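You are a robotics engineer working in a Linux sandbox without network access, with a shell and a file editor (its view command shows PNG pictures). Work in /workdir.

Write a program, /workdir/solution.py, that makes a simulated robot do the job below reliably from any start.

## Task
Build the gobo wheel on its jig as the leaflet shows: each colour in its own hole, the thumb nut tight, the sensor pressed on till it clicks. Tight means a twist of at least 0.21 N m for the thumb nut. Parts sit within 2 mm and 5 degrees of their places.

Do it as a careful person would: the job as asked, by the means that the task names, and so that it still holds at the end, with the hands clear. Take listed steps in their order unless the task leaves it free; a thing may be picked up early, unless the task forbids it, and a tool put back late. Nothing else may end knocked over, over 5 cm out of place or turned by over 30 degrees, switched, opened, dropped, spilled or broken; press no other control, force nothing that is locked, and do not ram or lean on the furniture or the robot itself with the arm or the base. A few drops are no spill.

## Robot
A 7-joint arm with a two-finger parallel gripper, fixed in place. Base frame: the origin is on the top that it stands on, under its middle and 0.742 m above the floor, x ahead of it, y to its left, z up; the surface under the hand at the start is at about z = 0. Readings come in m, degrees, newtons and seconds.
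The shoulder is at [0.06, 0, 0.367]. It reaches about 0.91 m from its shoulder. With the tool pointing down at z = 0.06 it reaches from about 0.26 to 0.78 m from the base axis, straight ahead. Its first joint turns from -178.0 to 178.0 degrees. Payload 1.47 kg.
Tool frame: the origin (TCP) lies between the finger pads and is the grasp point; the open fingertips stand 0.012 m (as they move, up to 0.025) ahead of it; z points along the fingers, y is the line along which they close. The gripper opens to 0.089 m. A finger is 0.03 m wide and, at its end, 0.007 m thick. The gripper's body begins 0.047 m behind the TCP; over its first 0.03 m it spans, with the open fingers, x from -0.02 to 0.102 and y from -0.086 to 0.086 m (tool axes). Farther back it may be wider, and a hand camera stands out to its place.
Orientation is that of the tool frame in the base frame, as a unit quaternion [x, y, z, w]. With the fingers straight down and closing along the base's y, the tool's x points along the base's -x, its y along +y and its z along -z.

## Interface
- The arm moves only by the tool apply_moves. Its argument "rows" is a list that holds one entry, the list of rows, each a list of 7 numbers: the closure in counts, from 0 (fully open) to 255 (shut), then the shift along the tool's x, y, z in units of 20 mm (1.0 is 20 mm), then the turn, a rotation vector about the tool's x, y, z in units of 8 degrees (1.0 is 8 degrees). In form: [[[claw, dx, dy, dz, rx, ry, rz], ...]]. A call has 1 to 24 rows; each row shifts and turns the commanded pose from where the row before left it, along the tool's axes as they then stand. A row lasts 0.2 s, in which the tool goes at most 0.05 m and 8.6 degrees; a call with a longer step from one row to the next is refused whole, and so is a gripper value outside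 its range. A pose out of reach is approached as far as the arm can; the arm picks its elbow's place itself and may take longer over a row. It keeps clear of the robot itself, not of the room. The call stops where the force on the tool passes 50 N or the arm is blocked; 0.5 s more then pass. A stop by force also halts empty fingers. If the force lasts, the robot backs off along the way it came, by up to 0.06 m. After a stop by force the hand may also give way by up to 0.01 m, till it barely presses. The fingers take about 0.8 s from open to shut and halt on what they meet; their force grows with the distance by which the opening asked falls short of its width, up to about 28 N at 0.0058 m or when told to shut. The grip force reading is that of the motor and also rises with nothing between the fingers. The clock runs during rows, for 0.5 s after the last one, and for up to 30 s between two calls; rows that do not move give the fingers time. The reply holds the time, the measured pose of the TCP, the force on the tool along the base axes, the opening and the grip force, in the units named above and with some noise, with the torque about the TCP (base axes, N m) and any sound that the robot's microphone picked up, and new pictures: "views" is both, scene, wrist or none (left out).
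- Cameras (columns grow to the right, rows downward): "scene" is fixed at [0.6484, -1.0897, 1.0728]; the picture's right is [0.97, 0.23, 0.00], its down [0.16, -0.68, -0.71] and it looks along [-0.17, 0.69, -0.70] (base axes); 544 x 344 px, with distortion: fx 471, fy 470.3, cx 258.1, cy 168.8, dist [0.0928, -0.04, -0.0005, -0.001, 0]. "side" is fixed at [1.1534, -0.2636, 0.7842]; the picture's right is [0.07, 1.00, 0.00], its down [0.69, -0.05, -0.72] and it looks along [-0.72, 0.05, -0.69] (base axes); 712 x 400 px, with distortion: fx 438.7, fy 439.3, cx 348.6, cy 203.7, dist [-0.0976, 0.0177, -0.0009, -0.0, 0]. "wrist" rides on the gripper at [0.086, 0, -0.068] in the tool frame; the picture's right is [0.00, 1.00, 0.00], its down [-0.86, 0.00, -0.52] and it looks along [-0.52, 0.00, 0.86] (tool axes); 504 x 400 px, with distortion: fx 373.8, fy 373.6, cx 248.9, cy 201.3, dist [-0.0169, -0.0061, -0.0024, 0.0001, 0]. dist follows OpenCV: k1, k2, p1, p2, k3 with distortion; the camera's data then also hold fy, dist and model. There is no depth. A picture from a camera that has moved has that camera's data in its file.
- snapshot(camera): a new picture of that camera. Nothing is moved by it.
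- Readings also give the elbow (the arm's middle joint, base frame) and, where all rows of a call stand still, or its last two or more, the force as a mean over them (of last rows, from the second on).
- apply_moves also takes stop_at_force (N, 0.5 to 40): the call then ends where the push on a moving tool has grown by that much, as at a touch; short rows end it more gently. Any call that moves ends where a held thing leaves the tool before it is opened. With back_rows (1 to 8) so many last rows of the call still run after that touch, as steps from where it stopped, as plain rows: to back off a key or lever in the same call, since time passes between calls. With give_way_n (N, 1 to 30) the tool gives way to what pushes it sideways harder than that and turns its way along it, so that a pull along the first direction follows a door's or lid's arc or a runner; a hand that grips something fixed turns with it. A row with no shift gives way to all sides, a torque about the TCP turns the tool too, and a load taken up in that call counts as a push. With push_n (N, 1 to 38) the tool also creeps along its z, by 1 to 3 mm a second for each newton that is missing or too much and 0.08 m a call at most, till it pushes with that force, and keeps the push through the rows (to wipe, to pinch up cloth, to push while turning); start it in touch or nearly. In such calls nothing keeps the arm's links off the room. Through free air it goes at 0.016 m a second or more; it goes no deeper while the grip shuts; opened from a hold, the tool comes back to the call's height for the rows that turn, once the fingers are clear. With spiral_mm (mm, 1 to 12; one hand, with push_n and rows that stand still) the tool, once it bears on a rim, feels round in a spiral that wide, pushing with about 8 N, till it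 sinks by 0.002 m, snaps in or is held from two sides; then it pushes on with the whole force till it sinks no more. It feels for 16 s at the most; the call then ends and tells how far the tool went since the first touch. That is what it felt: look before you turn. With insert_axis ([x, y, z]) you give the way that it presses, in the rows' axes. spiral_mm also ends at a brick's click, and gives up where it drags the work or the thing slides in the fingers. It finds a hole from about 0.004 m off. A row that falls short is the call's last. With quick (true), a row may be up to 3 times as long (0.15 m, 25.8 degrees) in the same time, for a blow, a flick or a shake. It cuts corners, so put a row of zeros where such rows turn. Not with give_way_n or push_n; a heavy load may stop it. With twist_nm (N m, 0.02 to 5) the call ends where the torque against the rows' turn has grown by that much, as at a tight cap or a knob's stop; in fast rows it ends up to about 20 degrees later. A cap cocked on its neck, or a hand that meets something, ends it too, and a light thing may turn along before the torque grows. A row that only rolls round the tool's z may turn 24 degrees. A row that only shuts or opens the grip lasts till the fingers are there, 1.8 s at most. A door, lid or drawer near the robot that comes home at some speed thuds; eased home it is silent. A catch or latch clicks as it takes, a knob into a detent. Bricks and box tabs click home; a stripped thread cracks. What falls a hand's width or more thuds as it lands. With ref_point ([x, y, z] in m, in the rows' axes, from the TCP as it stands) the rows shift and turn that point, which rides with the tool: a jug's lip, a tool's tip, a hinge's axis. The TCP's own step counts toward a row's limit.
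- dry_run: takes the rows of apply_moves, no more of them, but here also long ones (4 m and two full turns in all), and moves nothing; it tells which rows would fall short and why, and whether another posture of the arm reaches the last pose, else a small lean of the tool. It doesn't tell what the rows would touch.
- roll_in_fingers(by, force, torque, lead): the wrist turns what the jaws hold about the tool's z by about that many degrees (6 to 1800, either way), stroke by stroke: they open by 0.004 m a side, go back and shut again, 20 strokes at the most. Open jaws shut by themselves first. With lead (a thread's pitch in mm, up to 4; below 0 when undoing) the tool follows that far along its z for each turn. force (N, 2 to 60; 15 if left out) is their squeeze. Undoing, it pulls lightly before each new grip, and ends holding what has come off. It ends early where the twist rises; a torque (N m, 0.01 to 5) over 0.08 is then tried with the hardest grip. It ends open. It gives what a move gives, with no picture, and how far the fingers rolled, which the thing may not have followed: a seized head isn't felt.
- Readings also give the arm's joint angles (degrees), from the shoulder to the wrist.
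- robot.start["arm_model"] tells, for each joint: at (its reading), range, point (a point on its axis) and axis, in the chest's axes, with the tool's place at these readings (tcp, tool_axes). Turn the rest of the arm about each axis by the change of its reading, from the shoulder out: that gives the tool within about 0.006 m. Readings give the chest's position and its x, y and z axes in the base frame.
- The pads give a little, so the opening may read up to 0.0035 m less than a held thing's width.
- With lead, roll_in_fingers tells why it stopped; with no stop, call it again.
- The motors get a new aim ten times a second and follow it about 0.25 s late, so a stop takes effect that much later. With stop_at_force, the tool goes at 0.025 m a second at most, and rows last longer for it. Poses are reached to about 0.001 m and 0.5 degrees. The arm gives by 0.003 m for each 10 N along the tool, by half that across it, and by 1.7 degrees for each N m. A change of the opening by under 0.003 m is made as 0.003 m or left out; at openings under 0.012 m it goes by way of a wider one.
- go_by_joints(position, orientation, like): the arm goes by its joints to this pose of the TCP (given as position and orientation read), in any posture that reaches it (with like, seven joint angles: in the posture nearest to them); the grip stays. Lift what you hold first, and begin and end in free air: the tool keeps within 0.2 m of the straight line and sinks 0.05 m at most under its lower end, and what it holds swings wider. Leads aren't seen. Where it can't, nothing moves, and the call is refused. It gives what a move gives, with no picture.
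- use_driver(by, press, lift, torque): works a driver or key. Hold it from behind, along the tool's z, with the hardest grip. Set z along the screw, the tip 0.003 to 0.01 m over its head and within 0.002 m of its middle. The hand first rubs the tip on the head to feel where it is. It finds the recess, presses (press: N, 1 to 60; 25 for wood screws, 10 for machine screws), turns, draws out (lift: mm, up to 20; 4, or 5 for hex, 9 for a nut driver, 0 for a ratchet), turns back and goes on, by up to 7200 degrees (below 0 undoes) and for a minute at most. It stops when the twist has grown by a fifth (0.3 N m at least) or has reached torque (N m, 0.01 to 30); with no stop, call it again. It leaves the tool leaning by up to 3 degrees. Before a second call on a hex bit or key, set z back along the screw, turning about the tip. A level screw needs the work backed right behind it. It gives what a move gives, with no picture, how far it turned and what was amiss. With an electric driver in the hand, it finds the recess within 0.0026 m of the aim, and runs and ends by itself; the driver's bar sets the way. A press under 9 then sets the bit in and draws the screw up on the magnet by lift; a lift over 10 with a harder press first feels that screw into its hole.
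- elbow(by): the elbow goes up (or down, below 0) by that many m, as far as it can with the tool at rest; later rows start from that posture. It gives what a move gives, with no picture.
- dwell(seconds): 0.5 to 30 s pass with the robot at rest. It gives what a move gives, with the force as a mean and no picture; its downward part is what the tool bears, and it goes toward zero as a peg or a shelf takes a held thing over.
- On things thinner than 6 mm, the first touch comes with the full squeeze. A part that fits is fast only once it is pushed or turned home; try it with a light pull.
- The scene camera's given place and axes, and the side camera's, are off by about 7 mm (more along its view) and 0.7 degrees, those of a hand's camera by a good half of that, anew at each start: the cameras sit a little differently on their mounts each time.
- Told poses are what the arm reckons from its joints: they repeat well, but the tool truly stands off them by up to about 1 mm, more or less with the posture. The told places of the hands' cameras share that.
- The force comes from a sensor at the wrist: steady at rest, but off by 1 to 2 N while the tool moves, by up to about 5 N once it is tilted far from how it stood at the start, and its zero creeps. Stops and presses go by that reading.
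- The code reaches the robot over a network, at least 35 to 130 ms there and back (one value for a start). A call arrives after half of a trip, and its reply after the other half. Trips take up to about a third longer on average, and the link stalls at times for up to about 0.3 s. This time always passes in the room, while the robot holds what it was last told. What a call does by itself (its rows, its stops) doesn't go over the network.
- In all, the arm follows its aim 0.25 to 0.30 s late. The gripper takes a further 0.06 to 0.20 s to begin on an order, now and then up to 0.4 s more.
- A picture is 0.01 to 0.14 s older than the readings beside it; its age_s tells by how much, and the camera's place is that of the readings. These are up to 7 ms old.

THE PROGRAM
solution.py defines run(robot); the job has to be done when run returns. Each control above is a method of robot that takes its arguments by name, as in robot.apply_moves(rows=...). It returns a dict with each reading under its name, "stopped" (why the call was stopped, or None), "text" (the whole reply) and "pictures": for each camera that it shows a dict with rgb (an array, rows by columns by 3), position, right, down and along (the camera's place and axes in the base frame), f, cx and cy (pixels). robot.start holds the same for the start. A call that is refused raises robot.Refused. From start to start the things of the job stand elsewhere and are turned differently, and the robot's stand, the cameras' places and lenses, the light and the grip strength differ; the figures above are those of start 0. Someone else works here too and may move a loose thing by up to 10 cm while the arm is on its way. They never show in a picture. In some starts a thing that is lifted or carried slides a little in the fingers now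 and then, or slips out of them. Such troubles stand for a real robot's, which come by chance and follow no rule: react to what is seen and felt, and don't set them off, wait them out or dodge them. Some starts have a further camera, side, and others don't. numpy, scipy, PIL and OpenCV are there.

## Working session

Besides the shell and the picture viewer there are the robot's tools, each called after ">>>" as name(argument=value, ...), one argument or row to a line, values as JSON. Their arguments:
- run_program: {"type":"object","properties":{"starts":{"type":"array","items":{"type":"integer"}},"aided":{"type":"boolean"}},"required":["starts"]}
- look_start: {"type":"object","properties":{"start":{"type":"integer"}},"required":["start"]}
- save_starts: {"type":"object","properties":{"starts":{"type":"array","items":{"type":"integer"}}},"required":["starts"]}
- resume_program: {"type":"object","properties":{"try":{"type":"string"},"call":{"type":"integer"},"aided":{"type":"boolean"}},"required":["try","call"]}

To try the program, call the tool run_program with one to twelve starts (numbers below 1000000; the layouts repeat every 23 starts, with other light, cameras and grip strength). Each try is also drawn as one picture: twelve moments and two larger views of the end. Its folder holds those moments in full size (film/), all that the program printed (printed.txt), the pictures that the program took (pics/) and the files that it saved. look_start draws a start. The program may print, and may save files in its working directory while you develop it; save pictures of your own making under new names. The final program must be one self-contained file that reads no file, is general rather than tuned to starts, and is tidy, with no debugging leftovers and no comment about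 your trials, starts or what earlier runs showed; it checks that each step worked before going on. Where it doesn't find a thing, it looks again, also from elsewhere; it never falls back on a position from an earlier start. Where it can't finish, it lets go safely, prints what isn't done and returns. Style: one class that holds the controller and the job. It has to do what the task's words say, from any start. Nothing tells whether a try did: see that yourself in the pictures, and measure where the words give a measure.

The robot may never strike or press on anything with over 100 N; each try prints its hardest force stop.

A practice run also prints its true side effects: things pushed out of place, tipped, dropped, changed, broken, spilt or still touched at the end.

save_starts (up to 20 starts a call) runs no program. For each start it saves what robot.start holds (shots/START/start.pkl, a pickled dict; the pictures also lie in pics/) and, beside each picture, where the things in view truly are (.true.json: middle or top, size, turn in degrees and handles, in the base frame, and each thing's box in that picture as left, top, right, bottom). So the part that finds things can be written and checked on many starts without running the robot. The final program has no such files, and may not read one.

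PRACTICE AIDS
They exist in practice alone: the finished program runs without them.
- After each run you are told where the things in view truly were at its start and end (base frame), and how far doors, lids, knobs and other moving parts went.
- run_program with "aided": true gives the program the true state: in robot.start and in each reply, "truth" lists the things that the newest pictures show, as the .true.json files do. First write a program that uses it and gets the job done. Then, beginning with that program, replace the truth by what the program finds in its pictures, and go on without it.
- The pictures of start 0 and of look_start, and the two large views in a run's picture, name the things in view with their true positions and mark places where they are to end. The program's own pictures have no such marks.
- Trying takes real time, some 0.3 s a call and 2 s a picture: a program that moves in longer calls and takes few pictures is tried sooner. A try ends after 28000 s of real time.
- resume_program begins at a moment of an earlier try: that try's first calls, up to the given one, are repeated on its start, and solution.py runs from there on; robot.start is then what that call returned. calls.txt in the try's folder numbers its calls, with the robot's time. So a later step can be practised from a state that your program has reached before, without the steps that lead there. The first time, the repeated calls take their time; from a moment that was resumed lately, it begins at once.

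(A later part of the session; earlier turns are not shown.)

```bash
cd /workdir && cat src/b_vision.py
```

```text
# ---------------------------------------------------------------- pictures

def pixels(view, points, camera=None):
    """Where points of the base frame show in a view; those behind it land far outside."""
    camera = view.camera if camera is None else camera
    local = (points - camera[:3, 3]) @ camera[:3, :3]
    depth = local[..., 2:]
    uv = local[..., :2] / np.maximum(depth, 1e-3) * view.focal + view.centre
    return np.where(depth > 1e-3, uv, -1e4)


def sample(image, uv):
    count = uv.size // 2
    grid = np.resize(np.float32(uv), (count // 256 + 1, 256, 2))
    values = cv2.remap(image, grid, None, cv2.INTER_LINEAR)
    return values.reshape(-1, *image.shape[2:])[:count].reshape(uv.shape[:-1] + image.shape[2:])


def covered(view, solids, margin=3):
    """The view with those pixels struck out in which the solids show."""
    hidden = np.zeros(view.usable.shape, np.uint8)
    for corners in solids:
        local = (corners - view.camera[:3, 3]) @ view.camera[:3, :3]
        front, back = local[local[:, 2] > 0.005], local[local[:, 2] <= 0.005]
        if len(front):
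            cuts = [a + (b - a) * (a[2] - 0.005) / (a[2] - b[2]) for a in front for b in back]
            uv = pixels(view, np.vstack([front, *cuts]), np.eye(4))
            cv2.fillConvexPoly(hidden, cv2.convexHull(uv.round().astype(np.int32)), 1)
    hidden = cv2.dilate(hidden, np.ones((2 * margin + 1,) * 2, np.uint8))
    return SimpleNamespace(**{**vars(view), "usable": view.usable * (1 - hidden)})


def edge_field(rgb):
    """Per pixel, the edge's direction as a doubled angle, of length near 1 if clear, and edge density."""
    smooth = cv2.GaussianBlur(rgb, (0, 0), 0.9)
    gx, gy = (cv2.Sobel(smooth, cv2.CV_32F, *order, scale=1 / 8) for order in ((1, 0), (0, 1)))
    xx, yy, xy = (gx * gx).mean(2), (gy * gy).mean(2), (gx * gy).mean(2)
    field = np.dstack([yy - xx, -2 * xy]) / (xx + yy + FAINT_EDGE ** 2)[..., None]
    return np.dstack([field, cv2.GaussianBlur(np.linalg.norm(field, axis=2), (0, 0), 10)])


def make_view(picture):
    focal = np.array([picture["f"], picture.get("fy", picture["f"])])
    centre = np.array([picture["cx"], picture["cy"]])
    matrix = np.array([[focal[0], 0, centre[0]], [0, focal[1], centre[1]], [0, 0, 1]])
    raw = np.asarray(picture["rgb"], np.float32)
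    lookup, _ = cv2.initUndistortRectifyMap(matrix, np.array(picture.get("dist", np.zeros(5))), None,
                                            matrix, raw.shape[1::-1], cv2.CV_32FC2)
    rgb = cv2.remap(raw, lookup, None, cv2.INTER_CUBIC, borderMode=cv2.BORDER_REPLICATE)
    usable = cv2.remap(np.ones(raw.shape[:2], np.float32), lookup, None, cv2.INTER_NEAREST)
    camera = np.eye(4)
    camera[:3] = np.transpose([picture[key] for key in ("right", "down", "along", "position")])
    return SimpleNamespace(rgb=rgb, field=edge_field(rgb), focal=focal, centre=centre, camera=camera,
                           usable=cv2.erode(usable, np.ones((7, 7), np.uint8), borderValue=0))


def level_grid(low, high, cell, z=0.0):
    xs, ys = (np.arange(a, b + cell / 2, cell) for a, b in zip(low, high))
    return np.dstack([*np.meshgrid(xs, ys), np.full((len(ys), len(xs)), z)])


def around(place, span, cell):
    return level_grid(place[:2, 3] - span, place[:2, 3] + span, cell, place[2, 3]).reshape(-1, 3)


def layers(spots, heights):
    return np.vstack([spots * [1, 1, 0] + [0, 0, z] for z in heights])


def match(view, edges, spots, turns):
    """For each turn and spot of a shape: the share of its samples that agree, and that are in view.

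    An edge sample agrees by its direction; a sample with no tangent stands for printed matter.
    """
    field = np.dstack([view.field, np.ones_like(view.usable)]) * view.usable[..., None]
    to_camera = view.camera[:3, :3]
    origins = np.float32((spots - view.camera[:3, 3]) @ to_camera).T[..., None]
    (fx, fy), (cx, cy) = view.focal.tolist(), view.centre.tolist()
    agree, seen = np.zeros((2, len(turns), len(spots)))
    for (k, turn), first in product(enumerate(turns), range(0, len(spots), 2000)):
        points, tangents = (np.float32(part @ turn[:3, :3].T @ to_camera).T[:, None]
                            for part in (edges[:, :3], edges[:, 3:]))
        x, y, z = origins[:, first:first + 2000] + points
        z = np.maximum(z, 1e-4)
        x, y = x / z, y / z
        found = cv2.remap(field, x * fx + cx, y * fy + cy, cv2.INTER_LINEAR)
        a, b = tangents[0] - x * tangents[2], tangents[1] - y * tangents[2]
        along = (found[..., 0] * (a * a - b * b) + found[..., 1] * 2 * a * b) / (a * a + b * b + 1e-9)
        agree[k, first:first + 2000] = np.where(edges[:, 3:].any(1), along, found[..., 2]).mean(1)
        seen[k, first:first + 2000] = found[..., 3].mean(1)
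    return agree, seen


def support(views, edges, spots, turns):
    """How well a shape shows in the views taken together; one that is barely in view scores low."""
    agree, seen = np.sum([match(view, edges, spots, turns) for view in views], 0)
    return agree / np.maximum(seen, 0.7)


def best_place(scores, spots, turns):
    turn, spot = np.unravel_index(scores.argmax(), scores.shape)
    return frame(*spots[spot]) @ turns[turn], scores.max()


def yaws(step, middle=0.0, span=180.0):
    return [frame(yaw=middle + angle) for angle in np.arange(-span, span, step)]


def peaks(view, edges, least, z=0.0):
    """The spots at that height at which a round shape shows best in a view."""
    cell = 1.7 * (view.camera[2, 3] - z) / view.focal[0]
    middle = view.camera[:2, 3]
    grid = level_grid(np.maximum(middle - 320 * cell, REACH[0]), np.minimum(middle + 320 * cell, REACH[1]), cell, z)
    near = (np.abs(pixels(view, grid + edges[:, :3].mean(0)) - view.centre) < 1.05 * view.centre).all(2)
    scores = np.zeros(near.shape, np.float32)
    scores[near] = support([view], edges[::2], grid[near], [np.eye(4)])[0]
    tops = (scores > least) & (scores == cv2.dilate(scores, np.ones((7, 7), np.uint8)))
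    return grid[tops][np.argsort(-scores[tops])[:30]]


def find_jig(views):
    """The jig's place and how well it shows, sought from round things as large as its flange."""
    spots = np.vstack([peaks(view, ring(22, 58, count=48), 0.3)[:8] for view in views])
    if not len(spots):
        return np.eye(4), 0.0
    place, _ = best_place(support(views, JIG_EDGES, spots, yaws(2)), spots, yaws(2))
    spots, turns = around(place, 0.004, 0.001), yaws(0.5, yaw_of(place), 3)
    return best_place(support(views, JIG_EDGES, spots, turns), spots, turns)


def find_leaflet(views):
    """The leaflet's place and how well it shows: first by its print, then by its lines."""
    def scores(edges, spots, turns, chance):
        total = 0.0
        for view in views:
            sight = view.camera[:3, 3] - spots - [0, 0, 0.13]
            normals = np.array([turn[:3, :3] @ LEAFLET_NORMAL for turn in turns])
            facing = np.maximum(normals @ sight.T, 0) / np.maximum(np.linalg.norm(sight, axis=1), 0.3) ** 3
            agree, seen = match(view, edges, spots, turns)
            total = total + facing * (agree - chance * seen)
        return total

    spots, turns = level_grid(*REACH, 0.03).reshape(-1, 3), yaws(10)
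    place, _ = best_place(scores(LEAFLET_PRINT, spots, turns, 0.3), spots, turns)
    spots, turns = around(place, 0.075, 0.003), yaws(1, yaw_of(place), 15)
    place, _ = best_place(scores(LEAFLET_EDGES, spots, turns, 0.2), spots, turns)
    return place, shows(views, LEAFLET_EDGES, place)


def nudge(change):
    """The frame of a small shift and turn (a rotation vector in radians)."""
    result = np.eye(4)
    result[:3, :3], result[:3, 3] = cv2.Rodrigues(change[3:])[0], change[:3]
    return result


def nearest_edges(view, uv, normals, reach):
    """The strongest edge near each pixel, across the given normal, and whether there is one."""
    steps = np.arange(-reach - 1, reach + 1.01, 0.25)
    profiles = sample(view.rgb, uv[:, None] + normals[:, None] * steps[:, None])
    profiles = cv2.GaussianBlur(profiles, (9, 1), 2.5, borderType=cv2.BORDER_REPLICATE)
    contrast = np.linalg.norm(profiles[:, 8:] - profiles[:, :-8], axis=2)
    crest = (contrast[:, 1:-1] >= contrast[:, 2:]) & (contrast[:, 1:-1] > contrast[:, :-2])
    strength = contrast[:, 1:-1] * crest * np.exp(-(steps[5:-5] / reach) ** 2)
    found = uv + normals * steps[5:-5][strength.argmax(1), None]
    return found, (strength.max(1) > 2 * FAINT_EDGE) & (sample(view.usable, found)[:] > 0.99)


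def fit(views, edges, place, doubt, mount_doubt=(0,) * 6, reaches=(5, 3, 2, 2), visible=True):
    """Lays a shape onto its edges in the views: its place, and the correction to the camera's mount.

    Each doubt holds the expected errors along and about the three own axes, in mm and degrees.
    """
    scale = np.r_[doubt, mount_doubt] * np.tile(np.repeat([MM, np.pi / 180], 3), 2)
    free = np.flatnonzero(scale)

    def project(change, shift=0.0):
        points = moved(place @ nudge(change[:6]), edges[:, :3] + shift * edges[:, 3:])
        return np.array([pixels(view, points, view.camera @ nudge(change[6:])) for view in views])

    change = np.zeros(12)
    for reach in reaches:
        uv = project(change)
        along = project(change, 1e-4) - uv
        normals = along[..., ::-1] * [1, -1] / (np.linalg.norm(along, axis=2, keepdims=True) + 1e-12)
        found, valid = map(np.array, zip(*[nearest_edges(*each, reach) for each in zip(views, uv, normals)]))
        valid &= visible
        slopes = np.array([((project(change + 0.01 * scale * np.eye(12)[k]) - uv) * normals).sum(2)[valid] / 0.01
                           for k in free]).T
        gaps, now = ((found - uv) * normals).sum(2)[valid], change[free] / scale[free]
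        step = np.zeros(len(free))
        for tolerance in (reach, reach / 2, 1.0, 0.6, 0.5, 0.5):
            weighted = slopes.T / (1 + ((gaps - slopes @ step) / tolerance) ** 2)
            step = np.linalg.solve(weighted @ slopes + np.eye(len(free)), weighted @ gaps - now)
        change[free] += step * scale[free]
    return place @ nudge(change[:6]), nudge(change[6:])


def calibrate(views, jig):
    """The jig's exact place and the correction to the camera's mount, from views taken at several yaws."""
    pairs = []
    for view in views:
        spots = np.vstack([around(jig, 0.021, 0.0015) + view.camera[:3, 2] * depth * MM for depth in range(-24, 25, 8)])
        turns = yaws(1.5, yaw_of(jig), 4.5)
        own, _ = best_place(support([view], JIG_EDGES, spots, turns), spots, turns)
        own, _ = fit([view], JIG_EDGES, own, (2, 2, 6, 1, 1, 1))
        pairs.append((view, pixels(view, moved(own, JIG_EDGES[:, :3]))))

    def solution(change):
        scaled = change * np.r_[4, 4, 2, MOUNT_DOUBT] * np.repeat([MM, 1, MM, np.pi / 180], [2, 1, 3, 3])
        return jig @ frame(*scaled[:2], yaw=scaled[2]), nudge(scaled[3:])

    def misses(change):
        place, mount = solution(change)
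        points = moved(place, JIG_EDGES[:, :3])
        return np.concatenate([change, *((pixels(view, points, view.camera @ mount) - uv).ravel() / 3
                                         for view, uv in pairs)])

    jig, mount = solution(least_squares(misses, np.zeros(9), loss="soft_l1").x)
    views = [SimpleNamespace(**{**vars(view), "camera": view.camera @ mount}) for view in views]
    jig, rest = fit(views, JIG_EDGES, jig, (2, 2, 0, 0, 0, 1), MOUNT_DOUBT, reaches=(3, 2, 2))
    return jig, mount @ rest


def shows(views, edges, place):
    turn = place.copy()
    turn[:3, 3] = 0
    return support(views, edges, place[None, :3, 3], [turn]).item()


def near_edges(view, name, place):
    """A part's edges that a close view has a clear sight of."""
    shape = PARTS[name]
    to_camera = moved(np.linalg.inv(place), view.camera[:3, 3]) - shape.foot[:, :3]
    facing = (np.cross(shape.foot[:, 3:], [0, 0, 1]) * to_camera).sum(1) > 0.015
    edges = np.vstack([shape.edges, shape.foot[facing]])
    return edges[sample(view.usable, pixels(view, moved(place, edges[:, :3]))) > 0.99]


def locate(view, name, place, spots):
    """A standing part's exact place near one of the spots in a close view, and how well it shows."""
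    edges, turning = near_edges(view, name, place), bool(PARTS[name].period)
    if len(edges) < 12:
        return place, 0.0
    turns = yaws(2, yaw_of(place) + 1, 7) if turning else [np.eye(4)]
    place, _ = best_place(support([view], edges, spots, turns), spots, turns)
    place, _ = fit([view], edges, place, (1, 1, 0, 0, 0, 2 * turning), reaches=(3, 2, 2))
    return place, shows([view], edges, place)


def stayed_put(before, after, name, place):
    """Whether a held part, at that place in the first view, shows at the same pixels in the second."""
    outline = covered(before, [moved(place, solid) for solid in PARTS[name].solids], 2).usable < before.usable
    pattern = before.field[..., :2] * outline[..., None]
    scores = cv2.matchTemplate(np.float32(after.field[..., :2]), np.float32(pattern[30:-30, 3:-3]), cv2.TM_CCORR)
    return scores[28:33].max() == scores.max()


def locate_held(view, name, place, tool, white):
    """A held part's place; between the pads it can only slide and pivot."""
    shape, edges = PARTS[name], near_edges(view, name, place)
    pads = frame(*moved(place, shape.middle) - tool[:3, 3]) @ tool
    inner = np.linalg.inv(pads) @ place
    edges = np.c_[moved(inner, edges[:, :3]), edges[:, 3:] @ inner[:3, :3].T]
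    spots = moved(pads, [(x * MM, 0, z * MM) for x in range(-12, 13) for z in range(-6, 13)])
    turns = [frame(*-tool[:3, 3]) @ tool @ frame(pitch=angle) for angle in range(-32, 33, 4)]
    scores = support([view], edges, spots, turns)
    scores -= np.abs(np.arange(-32, 33, 4))[:, None] / 150 + np.linalg.norm(spots - pads[:3, 3], axis=1) / 0.07
    foreign = np.float32(likeness(name, view.rgb / white) < 0.3) * view.usable
    for row, turn in zip(scores, turns):
        row -= sample(foreign, pixels(view, spots[:, None] + moved(turn @ inner, shape.core))).mean(1)
    return fit([view], edges, best_place(scores, spots, turns)[0], HELD_DOUBT, reaches=(3, 2, 2))[0] @ inner


def colours_at(view, points):
    uv = pixels(view, points)
    return sample(view.rgb, uv)[sample(view.usable, uv) > 0.99]


def colour_at(view, points):
    colours = colours_at(view, points)
    return np.median(colours, 0) if len(colours) else np.zeros(3)


def paper_white(views, leaflet):
    """The colour of the leaflet's bare paper, against which all colours are judged."""
    points = moved(leaflet, [on_leaflet(*spot) for spot in product(range(-190, 191, 10), range(15, 290, 10))]
                   * np.array(MM))
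    found = np.vstack([colours_at(view, points) for view in views
                       if (view.camera[:3, 3] - points[0]) @ leaflet[:3, :3] @ LEAFLET_NORMAL > 0.05])
    return np.median(found[found.sum(1) > np.percentile(found.sum(1), 60)], 0)


def hsv(colours):
    flat = cv2.cvtColor(np.float32(colours).reshape(-1, 1, 3), cv2.COLOR_RGB2HSV)
    return np.moveaxis(flat.reshape(np.shape(colours)), -1, 0)


def likeness(name, colours):
    """From 0 to 1, how well white-balanced colours suit a part."""
    hue, saturation, value = hsv(colours)
    if PARTS[name].hue is None:
        return np.clip((0.26 - saturation) / 0.1, 0, 1) * ((value > 0.55) | (name in PLATES))
    return np.exp(-(wrapped(hue - PARTS[name].hue) / 20) ** 4) * np.clip((saturation - 0.08) / 0.15, 0, 1)


def rules_out(name, colour):
    """Whether a colour clearly belongs to another part; glare and deep shade leave that open."""
    _, saturation, value = hsv(colour)
    return (saturation > 0.35) & (value > 0.15) & (likeness(name, colour) < 0.3)


def settle_on(views, name, place):
    """A part's exact place near a rough one, with its yaw if that matters, and how well it shows."""
    shape = PARTS[name]
    if name == "sensor":
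        spots, turns = around(place, 0.004, 0.001), yaws(4)
        scores = support(views, shape.edges, spots, turns)
        for row, turn in zip(scores, turns):
            lamp = moved(frame(*spots[row.argmax()]) @ turn, SENSOR_LAMP)
            red, green, _ = np.mean([colour_at(view, lamp) for view in views], 0)
            row += 0.5 * (red - green) / (red + green + 1)
        place, _ = best_place(scores, spots, turns)
    else:
        place, _ = fit(views, shape.outline, place, (2, 2, 0, 0, 0, 0), reaches=(3, 2))
        if shape.period:
            spots, turns = place[None, :3, 3], yaws(1, 0, shape.period / 2)
            place, _ = best_place(support(views, shape.edges, spots, turns), spots, turns)
    if shape.period:
        place, _ = fit(views, shape.edges, place, (1.5, 1.5, 0, 0, 0, 3), reaches=(2, 2))
    return place, shows(views, shape.edges, place)


def sightings(view, names, white, believed, z=0.0):
    """Everything in a view that is shaped like one of the named parts."""
    found = []
    for kin in {id(PARTS[name].edges): name for name in names}.values():
        shape = PARTS[kin]
        spots = peaks(view, shape.outline, 0.3 if kin == "sensor" else 0.45, z)
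        if kin == "sensor":
            spots = [spot for spot in spots if likeness(kin, colour_at(view, spot + shape.probe) / white) > 0.2]
        if kin in believed and shape.period:
            spots = [*spots, believed[kin][:3, 3]]
        for spot in spots:
            place, score = settle_on([view], kin, frame(*spot))
            if score > 0.5:
                colour = colour_at(view, moved(place, shape.probe)) / white
                found.append(SimpleNamespace(edges=shape.edges, place=place, score=score, colour=colour))
    return found


def identify(found, names, believed):
    """Shares the sighted things out among the named parts; a part's last known place counts for it."""
    plates = [(sight.place, PARTS[name].radius) for sight in found for name in PLATES
              if sight.edges is PARTS[name].edges and sight.score > 0.6]
    things = []
    for sight in sorted(found, key=lambda each: -each.score):
        if sight.edges is CARRIER_EDGES or sight.edges is DISC_EDGES or all(
                apart(place, sight.place) > radius for place, radius in plates):
            thing = next((each for each in things if apart(each[0].place, sight.place) < 0.012), [])
            if not thing:
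                things.append(thing)
            thing.append(sight)
    merits, choices = np.zeros((len(names), len(things))), {}
    for (i, name), (k, thing) in product(enumerate(names), enumerate(things)):
        sights = [sight for sight in thing if sight.edges is PARTS[name].edges]
        if not sights or sights[0].score < thing[0].score - 0.15:
            continue
        colour = max((sight.colour for sight in sights if sight.score > 0.7 * sights[0].score),
                     key=lambda each: hsv(each)[1])
        suits = likeness(name, colour)
        shift = apart(believed[name], sights[0].place) if name in believed else FARTHEST_SHIFT
        stayed = shift < 0.012
        if stayed and not rules_out(name, colour):
            suits = 1.0
        if sights[0].score * suits > 0.5 and shift <= FARTHEST_SHIFT:
            merits[i, k] = sights[0].score * suits + 0.3 * stayed + 0.02 * min(len(sights), 3)
            choices[i, k] = sights[0]
    return {names[i]: choices[i, k] for i, k in zip(*linear_sum_assignment(-merits)) if (i, k) in choices}


def in_sight(points, eye, solids, slack=0.0006):
    """Which points have a line to the eye that cuts no deeper than the slack into any of the solids."""
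    free = np.ones(len(points), bool)
    for corners in solids:
        planes = ConvexHull(corners).equations
        rates = (eye - points) @ planes[:, :3].T
        crossings = -(points @ planes[:, :3].T + planes[:, 3] + slack) / np.where(rates, rates, 1e-12)
        free &= np.where(rates < 0, crossings, 0).max(1) >= np.where(rates < 0, 1, crossings).min(1)
    return free


def seen_from(name, edges, eye):
    """Which of a part's edge samples show from an eye, given in the part's frame."""
    shown = in_sight(edges[:, :3], eye, PARTS[name].solids)
    if name == "sensor":
        return shown
    in_profile = np.abs(unit(edges[:, :2]) @ unit(eye[:2])) < 0.135
    return shown & ((edges[:, 5] == 0) | (in_profile & (abs(unit(eye)[2]) < 0.8)))


def clearance(points, solids):
    """Roughly how far each point is from the table and the solids."""
    hulls = (ConvexHull(corners).equations for corners in solids)
    return np.min([points[:, 2], *((points @ planes[:, :3].T + planes[:, 3]).max(1) for planes in hulls)], 0)


def attitudes(name, step):
    """The turns, about that many degrees apart, in which a part may come to rest."""
    if name == "sensor":
        lying = [*product((-30, 0, 30), (0, 90, 180, 270)), (90, 0), (-90, 0)]
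        return [frame(0, 0, 0, yaw, *each) for each in lying for yaw in range(0, 360, step)]
    step, most = (step // 2, 50) if name in PLATES else (step, 181)
    return [frame(yaw=yaw, pitch=lean) for lean in range(0, most, step)
            for yaw in np.linspace(0, 360, 1 + int(360 / step * np.sin(np.radians(lean))), endpoint=False)]


def comes_to_rest(views, name, place, white, jig, solids):
    """A fallen part's exact place near a rough one, and how well outline, colour and support bear it out."""
    shape = PARTS[name]
    edges, eyes = shape.outline if name in PLATES else shape.rims, [view.camera[:3, 3] for view in views]
    for reaches in ((6, 4), (3, 2)):
        visible = np.array([seen_from(name, edges, moved(np.linalg.inv(place), eye)) for eye in eyes])
        for shown, eye in zip(visible, eyes):
            shown[shown] = in_sight(moved(place, edges[shown, :3]), eye, solids)
        place, _ = fit(views, edges, place, (3, 3, 3, 10, 10, 10 * (name == "sensor")),
                       reaches=reaches, visible=visible)
    turn = frame(*-place[:3, 3]) @ place
    agree, seen = sum((np.ravel(match(view, edges[shown], place[None, :3, 3], [turn])) * shown.sum()
                       for view, shown in zip(views, visible) if shown.any()), np.zeros(2))

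    body = moved(place, shape.core)
    colours = np.vstack([colours_at(view, body[in_sight(body, view.camera[:3, 3], solids)]) for view in views]) / white
    if not len(colours):
        return place, 0.0
    off_colour = rules_out(name, colours).mean() + max(0.25 - likeness(name, colours).mean(), 0)

    corners = moved(place, shape.corners)
    sunk = -clearance(corners, [moved(jig, each) for each in JIG_BODY]).min()
    adrift = np.clip((max(sunk, clearance(corners, solids).min()) - 0.001) / 0.015, 0, 0.25)
    return place, agree / max(seen, 1.5 * len(shape.outline)) - off_colour - adrift


def find_fallen(views, name, spots, step, white, jig, solids):
    """Places and scores, the best first, of a part that lies in any attitude with its middle near a spot."""
    shape = PARTS[name]
    room = clearance(spots, solids)
    in_hole = (np.abs(np.linalg.norm(spots[:, :2] - jig[:2, 3], axis=1) - 0.056) < 0.008) & (spots[:, 2] < 0.074)
    least = np.where(in_hole, 0.001, shape.middle[2] - 0.0025)
    spots = spots[(room > least) & (room < min(shape.radius, 0.03) + 0.004)]
    clear, tint = [], np.zeros(len(spots))
    for view in views:
        uv = pixels(view, spots)
        clear.append(sample(view.usable, uv) > 0.99)
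        clear[-1][clear[-1]] = in_sight(spots[clear[-1]], view.camera[:3, 3], solids)
        suited = cv2.GaussianBlur(likeness(name, view.rgb / white), (0, 0), 10) * (view.field[..., 2] > 0.15)
        tint += clear[-1] * sample(suited, uv)
    likely = tint > 0.1 * np.maximum(np.sum(clear, 0), 2)
    if not likely.any():
        return []

    spots, turns = spots[likely], attitudes(name, step)
    edges = (shape.outline if name in PLATES else shape.rims)[::3]
    totals = np.zeros((2, len(turns), len(spots)))
    for view, shown in zip(views, np.array(clear)[:, likely]):
        soft = SimpleNamespace(**{**vars(view), "field": cv2.GaussianBlur(view.field, (0, 0), 2)})
        for k, turn in enumerate(turns if shown.any() else []):
            eye = (view.camera[:3, 3] - spots[shown].mean(0)) @ turn[:3, :3]
            facing = edges[seen_from(name, edges, eye)] - np.r_[shape.middle, 0, 0, 0]
            totals[:, k, shown] += np.vstack(match(soft, facing, spots[shown], [turn]))

    scores, options = totals[0] / np.maximum(totals[1], 1.5), []
    axes = np.array([turn[:3, :3] if name == "sensor" else turn[:3, 2:3] for turn in turns])
    for _ in range(36):
        k, spot = np.unravel_index(scores.argmax(), scores.shape)
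        rough = frame(*spots[spot]) @ turns[k] @ frame(*-shape.middle)
        options.append(comes_to_rest(views, name, rough, white, jig, solids))
        alike = (axes * axes[k]).sum(1).min(1) > np.cos(np.radians(1.5 * step))
        nearby = np.linalg.norm(spots - spots[spot], axis=1)
        scores[:, nearby < 0.025] *= 0.93
        scores[np.ix_(alike, nearby < 0.008)] = -1
    return sorted(options, key=lambda option: -option[1])


def map_table(views, known, table_colour):
    """On a 1 cm grid: how high unknown things may stand, and where the bare top has been seen.

    Whatever lies on a line of sight to the bare top, the plain floor or a known thing is free air.
    """
    grid = level_grid(*REACH, MAP_CELL)
    heights, bare = np.full(grid.shape[:2], UNKNOWN_HEIGHT), np.zeros(grid.shape[:2], bool)
    for view in views:
        rgb = cv2.GaussianBlur(view.rgb, (0, 0), 2) + 1
        ratio = np.log(rgb / table_colour)
        top = (np.ptp(ratio, axis=2) < 0.1) & (np.abs(ratio.mean(2) + 0.25) < 0.65)
        top = cv2.morphologyEx(np.float32(top), cv2.MORPH_OPEN, np.ones((9, 9), np.uint8))
        plain = (view.field[..., 2] < 0.28) & (np.ptp(ratio, axis=2) < 0.45)
        unknown = covered(view, known, 6).usable
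        free = np.maximum.reduce([top, plain, 1 - unknown]) * view.usable
        bare |= sample(top * unknown, pixels(view, grid)) > 0.99
        for z in np.arange(0, UNKNOWN_HEIGHT, 0.01):
            heights = np.where(sample(free, pixels(view, grid + [0, 0, z])) > 0.99, np.minimum(heights, z), heights)
    return cv2.dilate(heights, np.ones((3, 3), np.uint8)), bare
```

```bash
cd /workdir && cat src/c_plan.py
```

```text
# ---------------------------------------------------------------- room for the hand

SHOULDER = np.array([0.06, 0.0, 0.367])
UPPER_ARM, FOREARM, WRIST_OFFSET, WRIST_TO_TCP = 0.298, 0.351, 0.076, 0.247
WRIST_RADIUS, FOREARM_RADIUS = 0.055, 0.065
MOST_TWIST = 160.0


def bearing(point):
    """Distance and direction of a point from the arm's first axis."""
    x, y = point[0] - SHOULDER[0], point[1] - SHOULDER[1]
    return np.hypot(x, y), np.degrees(np.arctan2(y, x))


def pose_at(radius, direction, z, twist=0.0, tilt=0.0):
    """A hand pose about the arm's first axis; with no twist the camera is on the far side."""
    return np.array([*(SHOULDER[:2] + polar(radius, direction)), z, direction + twist, tilt])


def about_arm(pose):
    radius, direction = bearing(pose)
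    return np.array([radius, direction, pose[2], wrapped(pose[3] - direction), pose[4]])


def pose_of(tool):
    return np.array([*tool[:3, 3], yaw_of(tool), np.degrees(np.arcsin(tool[2, 0]))])


def raised(pose, by):
    return pose + [0, 0, by, 0, 0]


def drawn_back(pose, by):
    return pose - np.r_[by * hand_frame(pose)[:3, 2], 0, 0]


def looking_at(point, distance, twist, tilt):
    """The hand pose from which the wrist camera has a point a little above the picture's middle."""
    pose = np.array([0, 0, 0, bearing(point)[1] + twist, tilt])
    pose[:3] = point - moved(hand_frame(pose), WRIST_CAMERA + distance * np.array([-0.42, 0, 0.91]))
    return pose


def between(start, end, shift, turn):
    """The frames, in steps no longer than given, of a straight move."""
    change = np.linalg.inv(start) @ end
    change = np.r_[change[:3, 3], Rotation.from_matrix(change[:3, :3]).as_rotvec()]
    count = int(max(np.linalg.norm(change[:3]) / shift, np.degrees(np.linalg.norm(change[3:])) / turn)) + 1
    return [start @ nudge(change * (i + 1) / count) for i in range(count)]


def swing(poses, shift, turn):
    """The poses, in steps no longer than given, of a swing about the arm's first axis."""
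    steps = []
    for start, end in zip(poses, poses[1:]):
        a, b = about_arm(start), about_arm(end)
        change = b - a
        length = np.linalg.norm([change[0], np.radians(change[1]) * max(a[0], b[0]), change[2]])
        count = int(max(length / shift, np.hypot(change[1] + change[3], change[4]) / turn)) + 1
        steps += [pose_at(*(a + change * (i + 1) / count)) for i in range(count)]
    return np.array(steps)


def skin(xs, ys, zs):
    """Points on the faces of a box, about 12 mm apart."""
    axes = [np.linspace(low, high, int((high - low) / 12) + 2) for low, high in (xs, ys, zs)]
    return np.array([point for point in product(*axes)
                     if any(value in limits for value, limits in zip(point, (xs, ys, zs)))]) * MM


HAND_BODY = np.vstack([skin((-25, 25), (-50, 50), (-90, -47)), skin((72, 108), (-24, 24), (-98, -58)),
                       skin((40, 75), (-8, 8), (-125, -100)), skin((-55, -33), (-20, 20), (-125, -85))])


def hand_points(opening):
    tip, half = fingertip(opening) / MM, opening / 2 / MM
    outline = [(half + out, tip - back) for out, back in
               ((0, 0), (7, 0), (0, 8), (8, 8), (0, 16), (9, 16), (0, 24), (14, 24), (14, 34), (22, 45), (29, 53))]
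    outline += [(39 + 0.9 * half, -38)] + [(50 + 0.82 * half, z) for z in (-50, -64, -78, -90)]
    return np.vstack([np.array([(x, side * y, z) for x in np.linspace(-15, 15, 5)
                                for y, z in outline for side in (1, -1)]) * MM, HAND_BODY])


def arm_spheres(tools):
    """Spheres along wrist and forearm for each tool frame, their radii, and which frames are in reach.

    The arm picks its elbow's place itself, so the forearm is taken swung out to either side.
    """
    axis = tools[:, :3, 2]
    wrist = tools[:, :3, 3] - WRIST_TO_TCP * axis
    outward = (wrist - SHOULDER) * [1, 1, 0]
    joint = wrist - WRIST_OFFSET * unit(outward - (outward * axis).sum(1, keepdims=True) * axis)
    span = np.linalg.norm(joint - SHOULDER, axis=1, keepdims=True)
    along = (joint - SHOULDER) / span
    upward = unit([0, 0, 1] - along[:, 2:] * along)
    foot = (span ** 2 + UPPER_ARM ** 2 - FOREARM ** 2) / (2 * span)
    bend = np.sqrt(np.maximum(UPPER_ARM ** 2 - foot ** 2, 0))
    centres = [tools[:, :3, 3] - back * axis for back in (0.115, 0.15, 0.19, 0.23, 0.27)]
    for side in (-0.7, 0, 0.7):
        elbow = SHOULDER + foot * along + bend * unit(upward + side * np.cross(along, upward))
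        swung = joint + 0.04 * side * np.cross(along, upward)
        centres += [swung + share * (elbow - swung) for share in (0, 0.2, 0.4, 0.6)]
    twist = wrapped(np.degrees(np.arctan2(tools[:, 1, 0], tools[:, 0, 0]) - np.arctan2(*outward.T[1::-1])))
    in_reach = (span[:, 0] < UPPER_ARM + FOREARM - 0.004) & (np.abs(twist) < MOST_TWIST) & (
        np.linalg.norm(outward, axis=1) > 0.2)
    return np.stack(centres, 1), np.repeat([WRIST_RADIUS, FOREARM_RADIUS], [5, 12]), in_reach


def gaps(poses, points, solids, heights):
    """For each hand pose: its gap to each solid and to the table, its depth in unknown space, its reach.

    The robot's own solids come first; the arm itself keeps its forearm off those.
    Thin plates are thickened downward, so that they can't pass between the hand's points.
    """
    tools = np.array([hand_frame(pose) for pose in poses])
    centres, radii, in_reach = arm_spheres(tools)
    cloud = np.concatenate([points @ tools[:, :3, :3].transpose(0, 2, 1) + tools[:, None, :3, 3], centres], 1)
    radii = np.r_[np.zeros(len(points)), radii]
    solids = STAND_SOLIDS + solids
    result = np.full((len(poses), len(solids) + 1), 0.05)
    for k, (column, corners) in enumerate(zip(result.T, solids)):
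        corners = np.vstack([corners, corners - [0, 0, max(0.014 - np.ptp(corners[:, 2]), 0)]])
        near = ((cloud > corners.min(0) - 0.05 - radii[:, None])
                & (cloud < corners.max(0) + 0.05 + radii[:, None])).all(2)
        near &= (radii < FOREARM_RADIUS) | (k >= len(STAND_SOLIDS))
        which, point = np.nonzero(near)
        planes = ConvexHull(corners).equations
        np.minimum.at(column, which, (cloud[near] @ planes[:, :3].T + planes[:, 3]).max(1) - radii[point])
    lowest = cloud[..., 2] - radii
    result[:, -1] = lowest.min(1)
    unknown = sample(np.float32(heights), (cloud[..., :2] - REACH[0]) / MAP_CELL)
    return result, np.maximum(unknown - np.maximum(lowest, 0.015), 0).max(1), in_reach


def ways(start, goal):
    """Ways from one hand pose to another, the lowest and most direct first."""
    def leads(pose, z):
        above = raised(pose, max(z - pose[2], 0))
        radius, direction, height, twist, tilt = about_arm(above)
        easy = pose_at(np.clip(radius, 0.33, 0.62), direction, height, twist, np.clip(tilt, -12, 12))
        return [[above]] if np.allclose(easy[[0, 1, 4]], above[[0, 1, 4]]) else [[above], [easy], [above, easy]]

    yield [start, goal]
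    for z in (0.08, 0.1, 0.115, 0.13, 0.145, 0.16, 0.19, 0.23, 0.28, 0.34, 0.42):
        if z > min(start[2], goal[2]):
            for out, back in product(leads(start, z), leads(goal, z)):
                yield [start, *out, *back[::-1], goal]


def grasp_pose(place, width, tips, turn, tilt):
    """The hand pose that takes a standing part; a leaning hand meets it with its fingers' low corners."""
    pose = np.array([0, 0, 0, yaw_of(place) + turn, tilt])
    off_middle = -11 * MM * np.clip(tilt / 30, -1, 1)
    height = tips + (15 * MM - abs(off_middle)) * abs(np.sin(np.radians(tilt)))
    pose[:3] = place[:3, 3] + [0, 0, height] - moved(hand_frame(pose), [off_middle, 0, fingertip(width)])
    return pose


def resting_height(name, grip):
    """How far above its seat a held part comes to bear.

    The nut rests on its thread and the sensor on its catch; fingers that hold a gobo by the rim
    stay above the gobos beside it.
    """
    tips = moved(np.linalg.inv(grip), finger_solids(RIM_GRIP[0])[0])[:, 2].min()
    if name in HOLES and tips > 0.012:
        return 0.019 - tips
    return {"nut": 0.009, "sensor": 0.001}.get(name, 0.0)


TILTS = np.arange(-32, 56)
DOWNWARD = -np.array([hand_frame((0, 0, 0, 0, tilt))[2, :3] for tilt in TILTS]).T


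def best_rest(name, grip, hand):
    """How a part, held in that way, is put down so that it stays as near upright as the hand's tilt allows.

    It is put on its foot, or else on its side, from where a second turn can bring it onto its foot.
    """
    depth = (moved(grip, PARTS[name].corners) @ DOWNWARD).max(0)
    height = np.maximum(depth, (hand @ DOWNWARD).max(0) + 0.001)
    lean = np.degrees(np.arccos(np.clip(-grip[:3, 2] @ DOWNWARD, -1, 1)))
    if name == "collar":
        lean = np.minimum(lean, 180 - lean)
    stage, off = np.divmod(lean + 45, 90)
    perched = np.maximum(depth - moved(grip, PARTS[name].middle) @ DOWNWARD - 0.018, 0) * (name == "sensor")
    costs = 20 * stage + np.abs(off - 45) / 6 + np.maximum(np.abs(off - 45) - 14, 0) + (height - depth + 3 * perched) / MM
    best = costs.argmin()
    return SimpleNamespace(tilt=TILTS[best], height=height[best], upright=stage[best] == 0, cost=costs[best])


def pinch(name, closing):
    """For a closing line in a part's axes: how far askew it lies, the width, and the middle of the hold."""
    shape, (x, y, z) = PARTS[name], np.abs(closing)
    if z > 0.7 and name not in PLATES:
        square, width, middle = z, 2 * shape.middle[2], shape.middle
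    elif name != "sensor":
        square, width, middle = np.hypot(x, y), shape.grips[0][0], shape.middle + [0, 0, shape.foot[0, 2] / 2]
    elif x > y:
        square, width, middle = x, np.ptp(shape.corners[:, 0]), [-0.0061, 0, 0.007]
    else:
        square, width, middle = y, shape.grips[0][0], shape.middle
    return np.degrees(np.arccos(min(square, 1))), width, middle


def fallen_grasps(name, place):
    """The ways, the best first, to take a part in any attitude so that it can be put down more upright."""
    found, own_axis = [], place[:2, int(np.hypot(*place[:2, 0]) < 0.7) if name == "sensor" else 2]
    for yaw in np.degrees(np.arctan2(*own_axis[::-1])) + np.arange(0, 360, 10):
        askew, width, middle = pinch(name, np.r_[polar(1.0, yaw + 90), 0] @ place[:3, :3])
        if askew > (4 if name in PLATES else 15 if name == "sensor" else 35):
            continue
        hand, uphill = hand_points(width), place[:3, 2] * place[2, 2] * MM
        depths = [(7, 0), (4.5, 0)] + [(2, 0), (2, 1.2), (2, 2.5)] * int(askew < 8)
        asides = (0,) if name in PLATES else (-11, -6, 0, 6, 11)
        for tilt, aside, (deep, up) in product(TILTS[::3 if name in PLATES else 7], asides, depths):
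            pose = np.array([0.0, 0, 0, yaw, tilt])
            pad = moved(hand_frame(pose), [aside * MM, 0, fingertip(width) - deep * MM])
            pose[:3] = moved(place, middle) + up * uphill - pad
            tool = hand_frame(pose)
            if moved(tool, hand)[:, 2].min() > 0.0015:
                rest = best_rest(name, np.linalg.inv(tool) @ place, hand)
                cost = askew / 3 + abs(aside) / 6 + (7 - deep + up) / 3 + (tilt / 40) ** 2 + (rest.tilt / 40) ** 2
                found.append(SimpleNamespace(pose=pose, width=width, cost=cost + rest.cost))
    return sorted(found, key=lambda each: each.cost)
```

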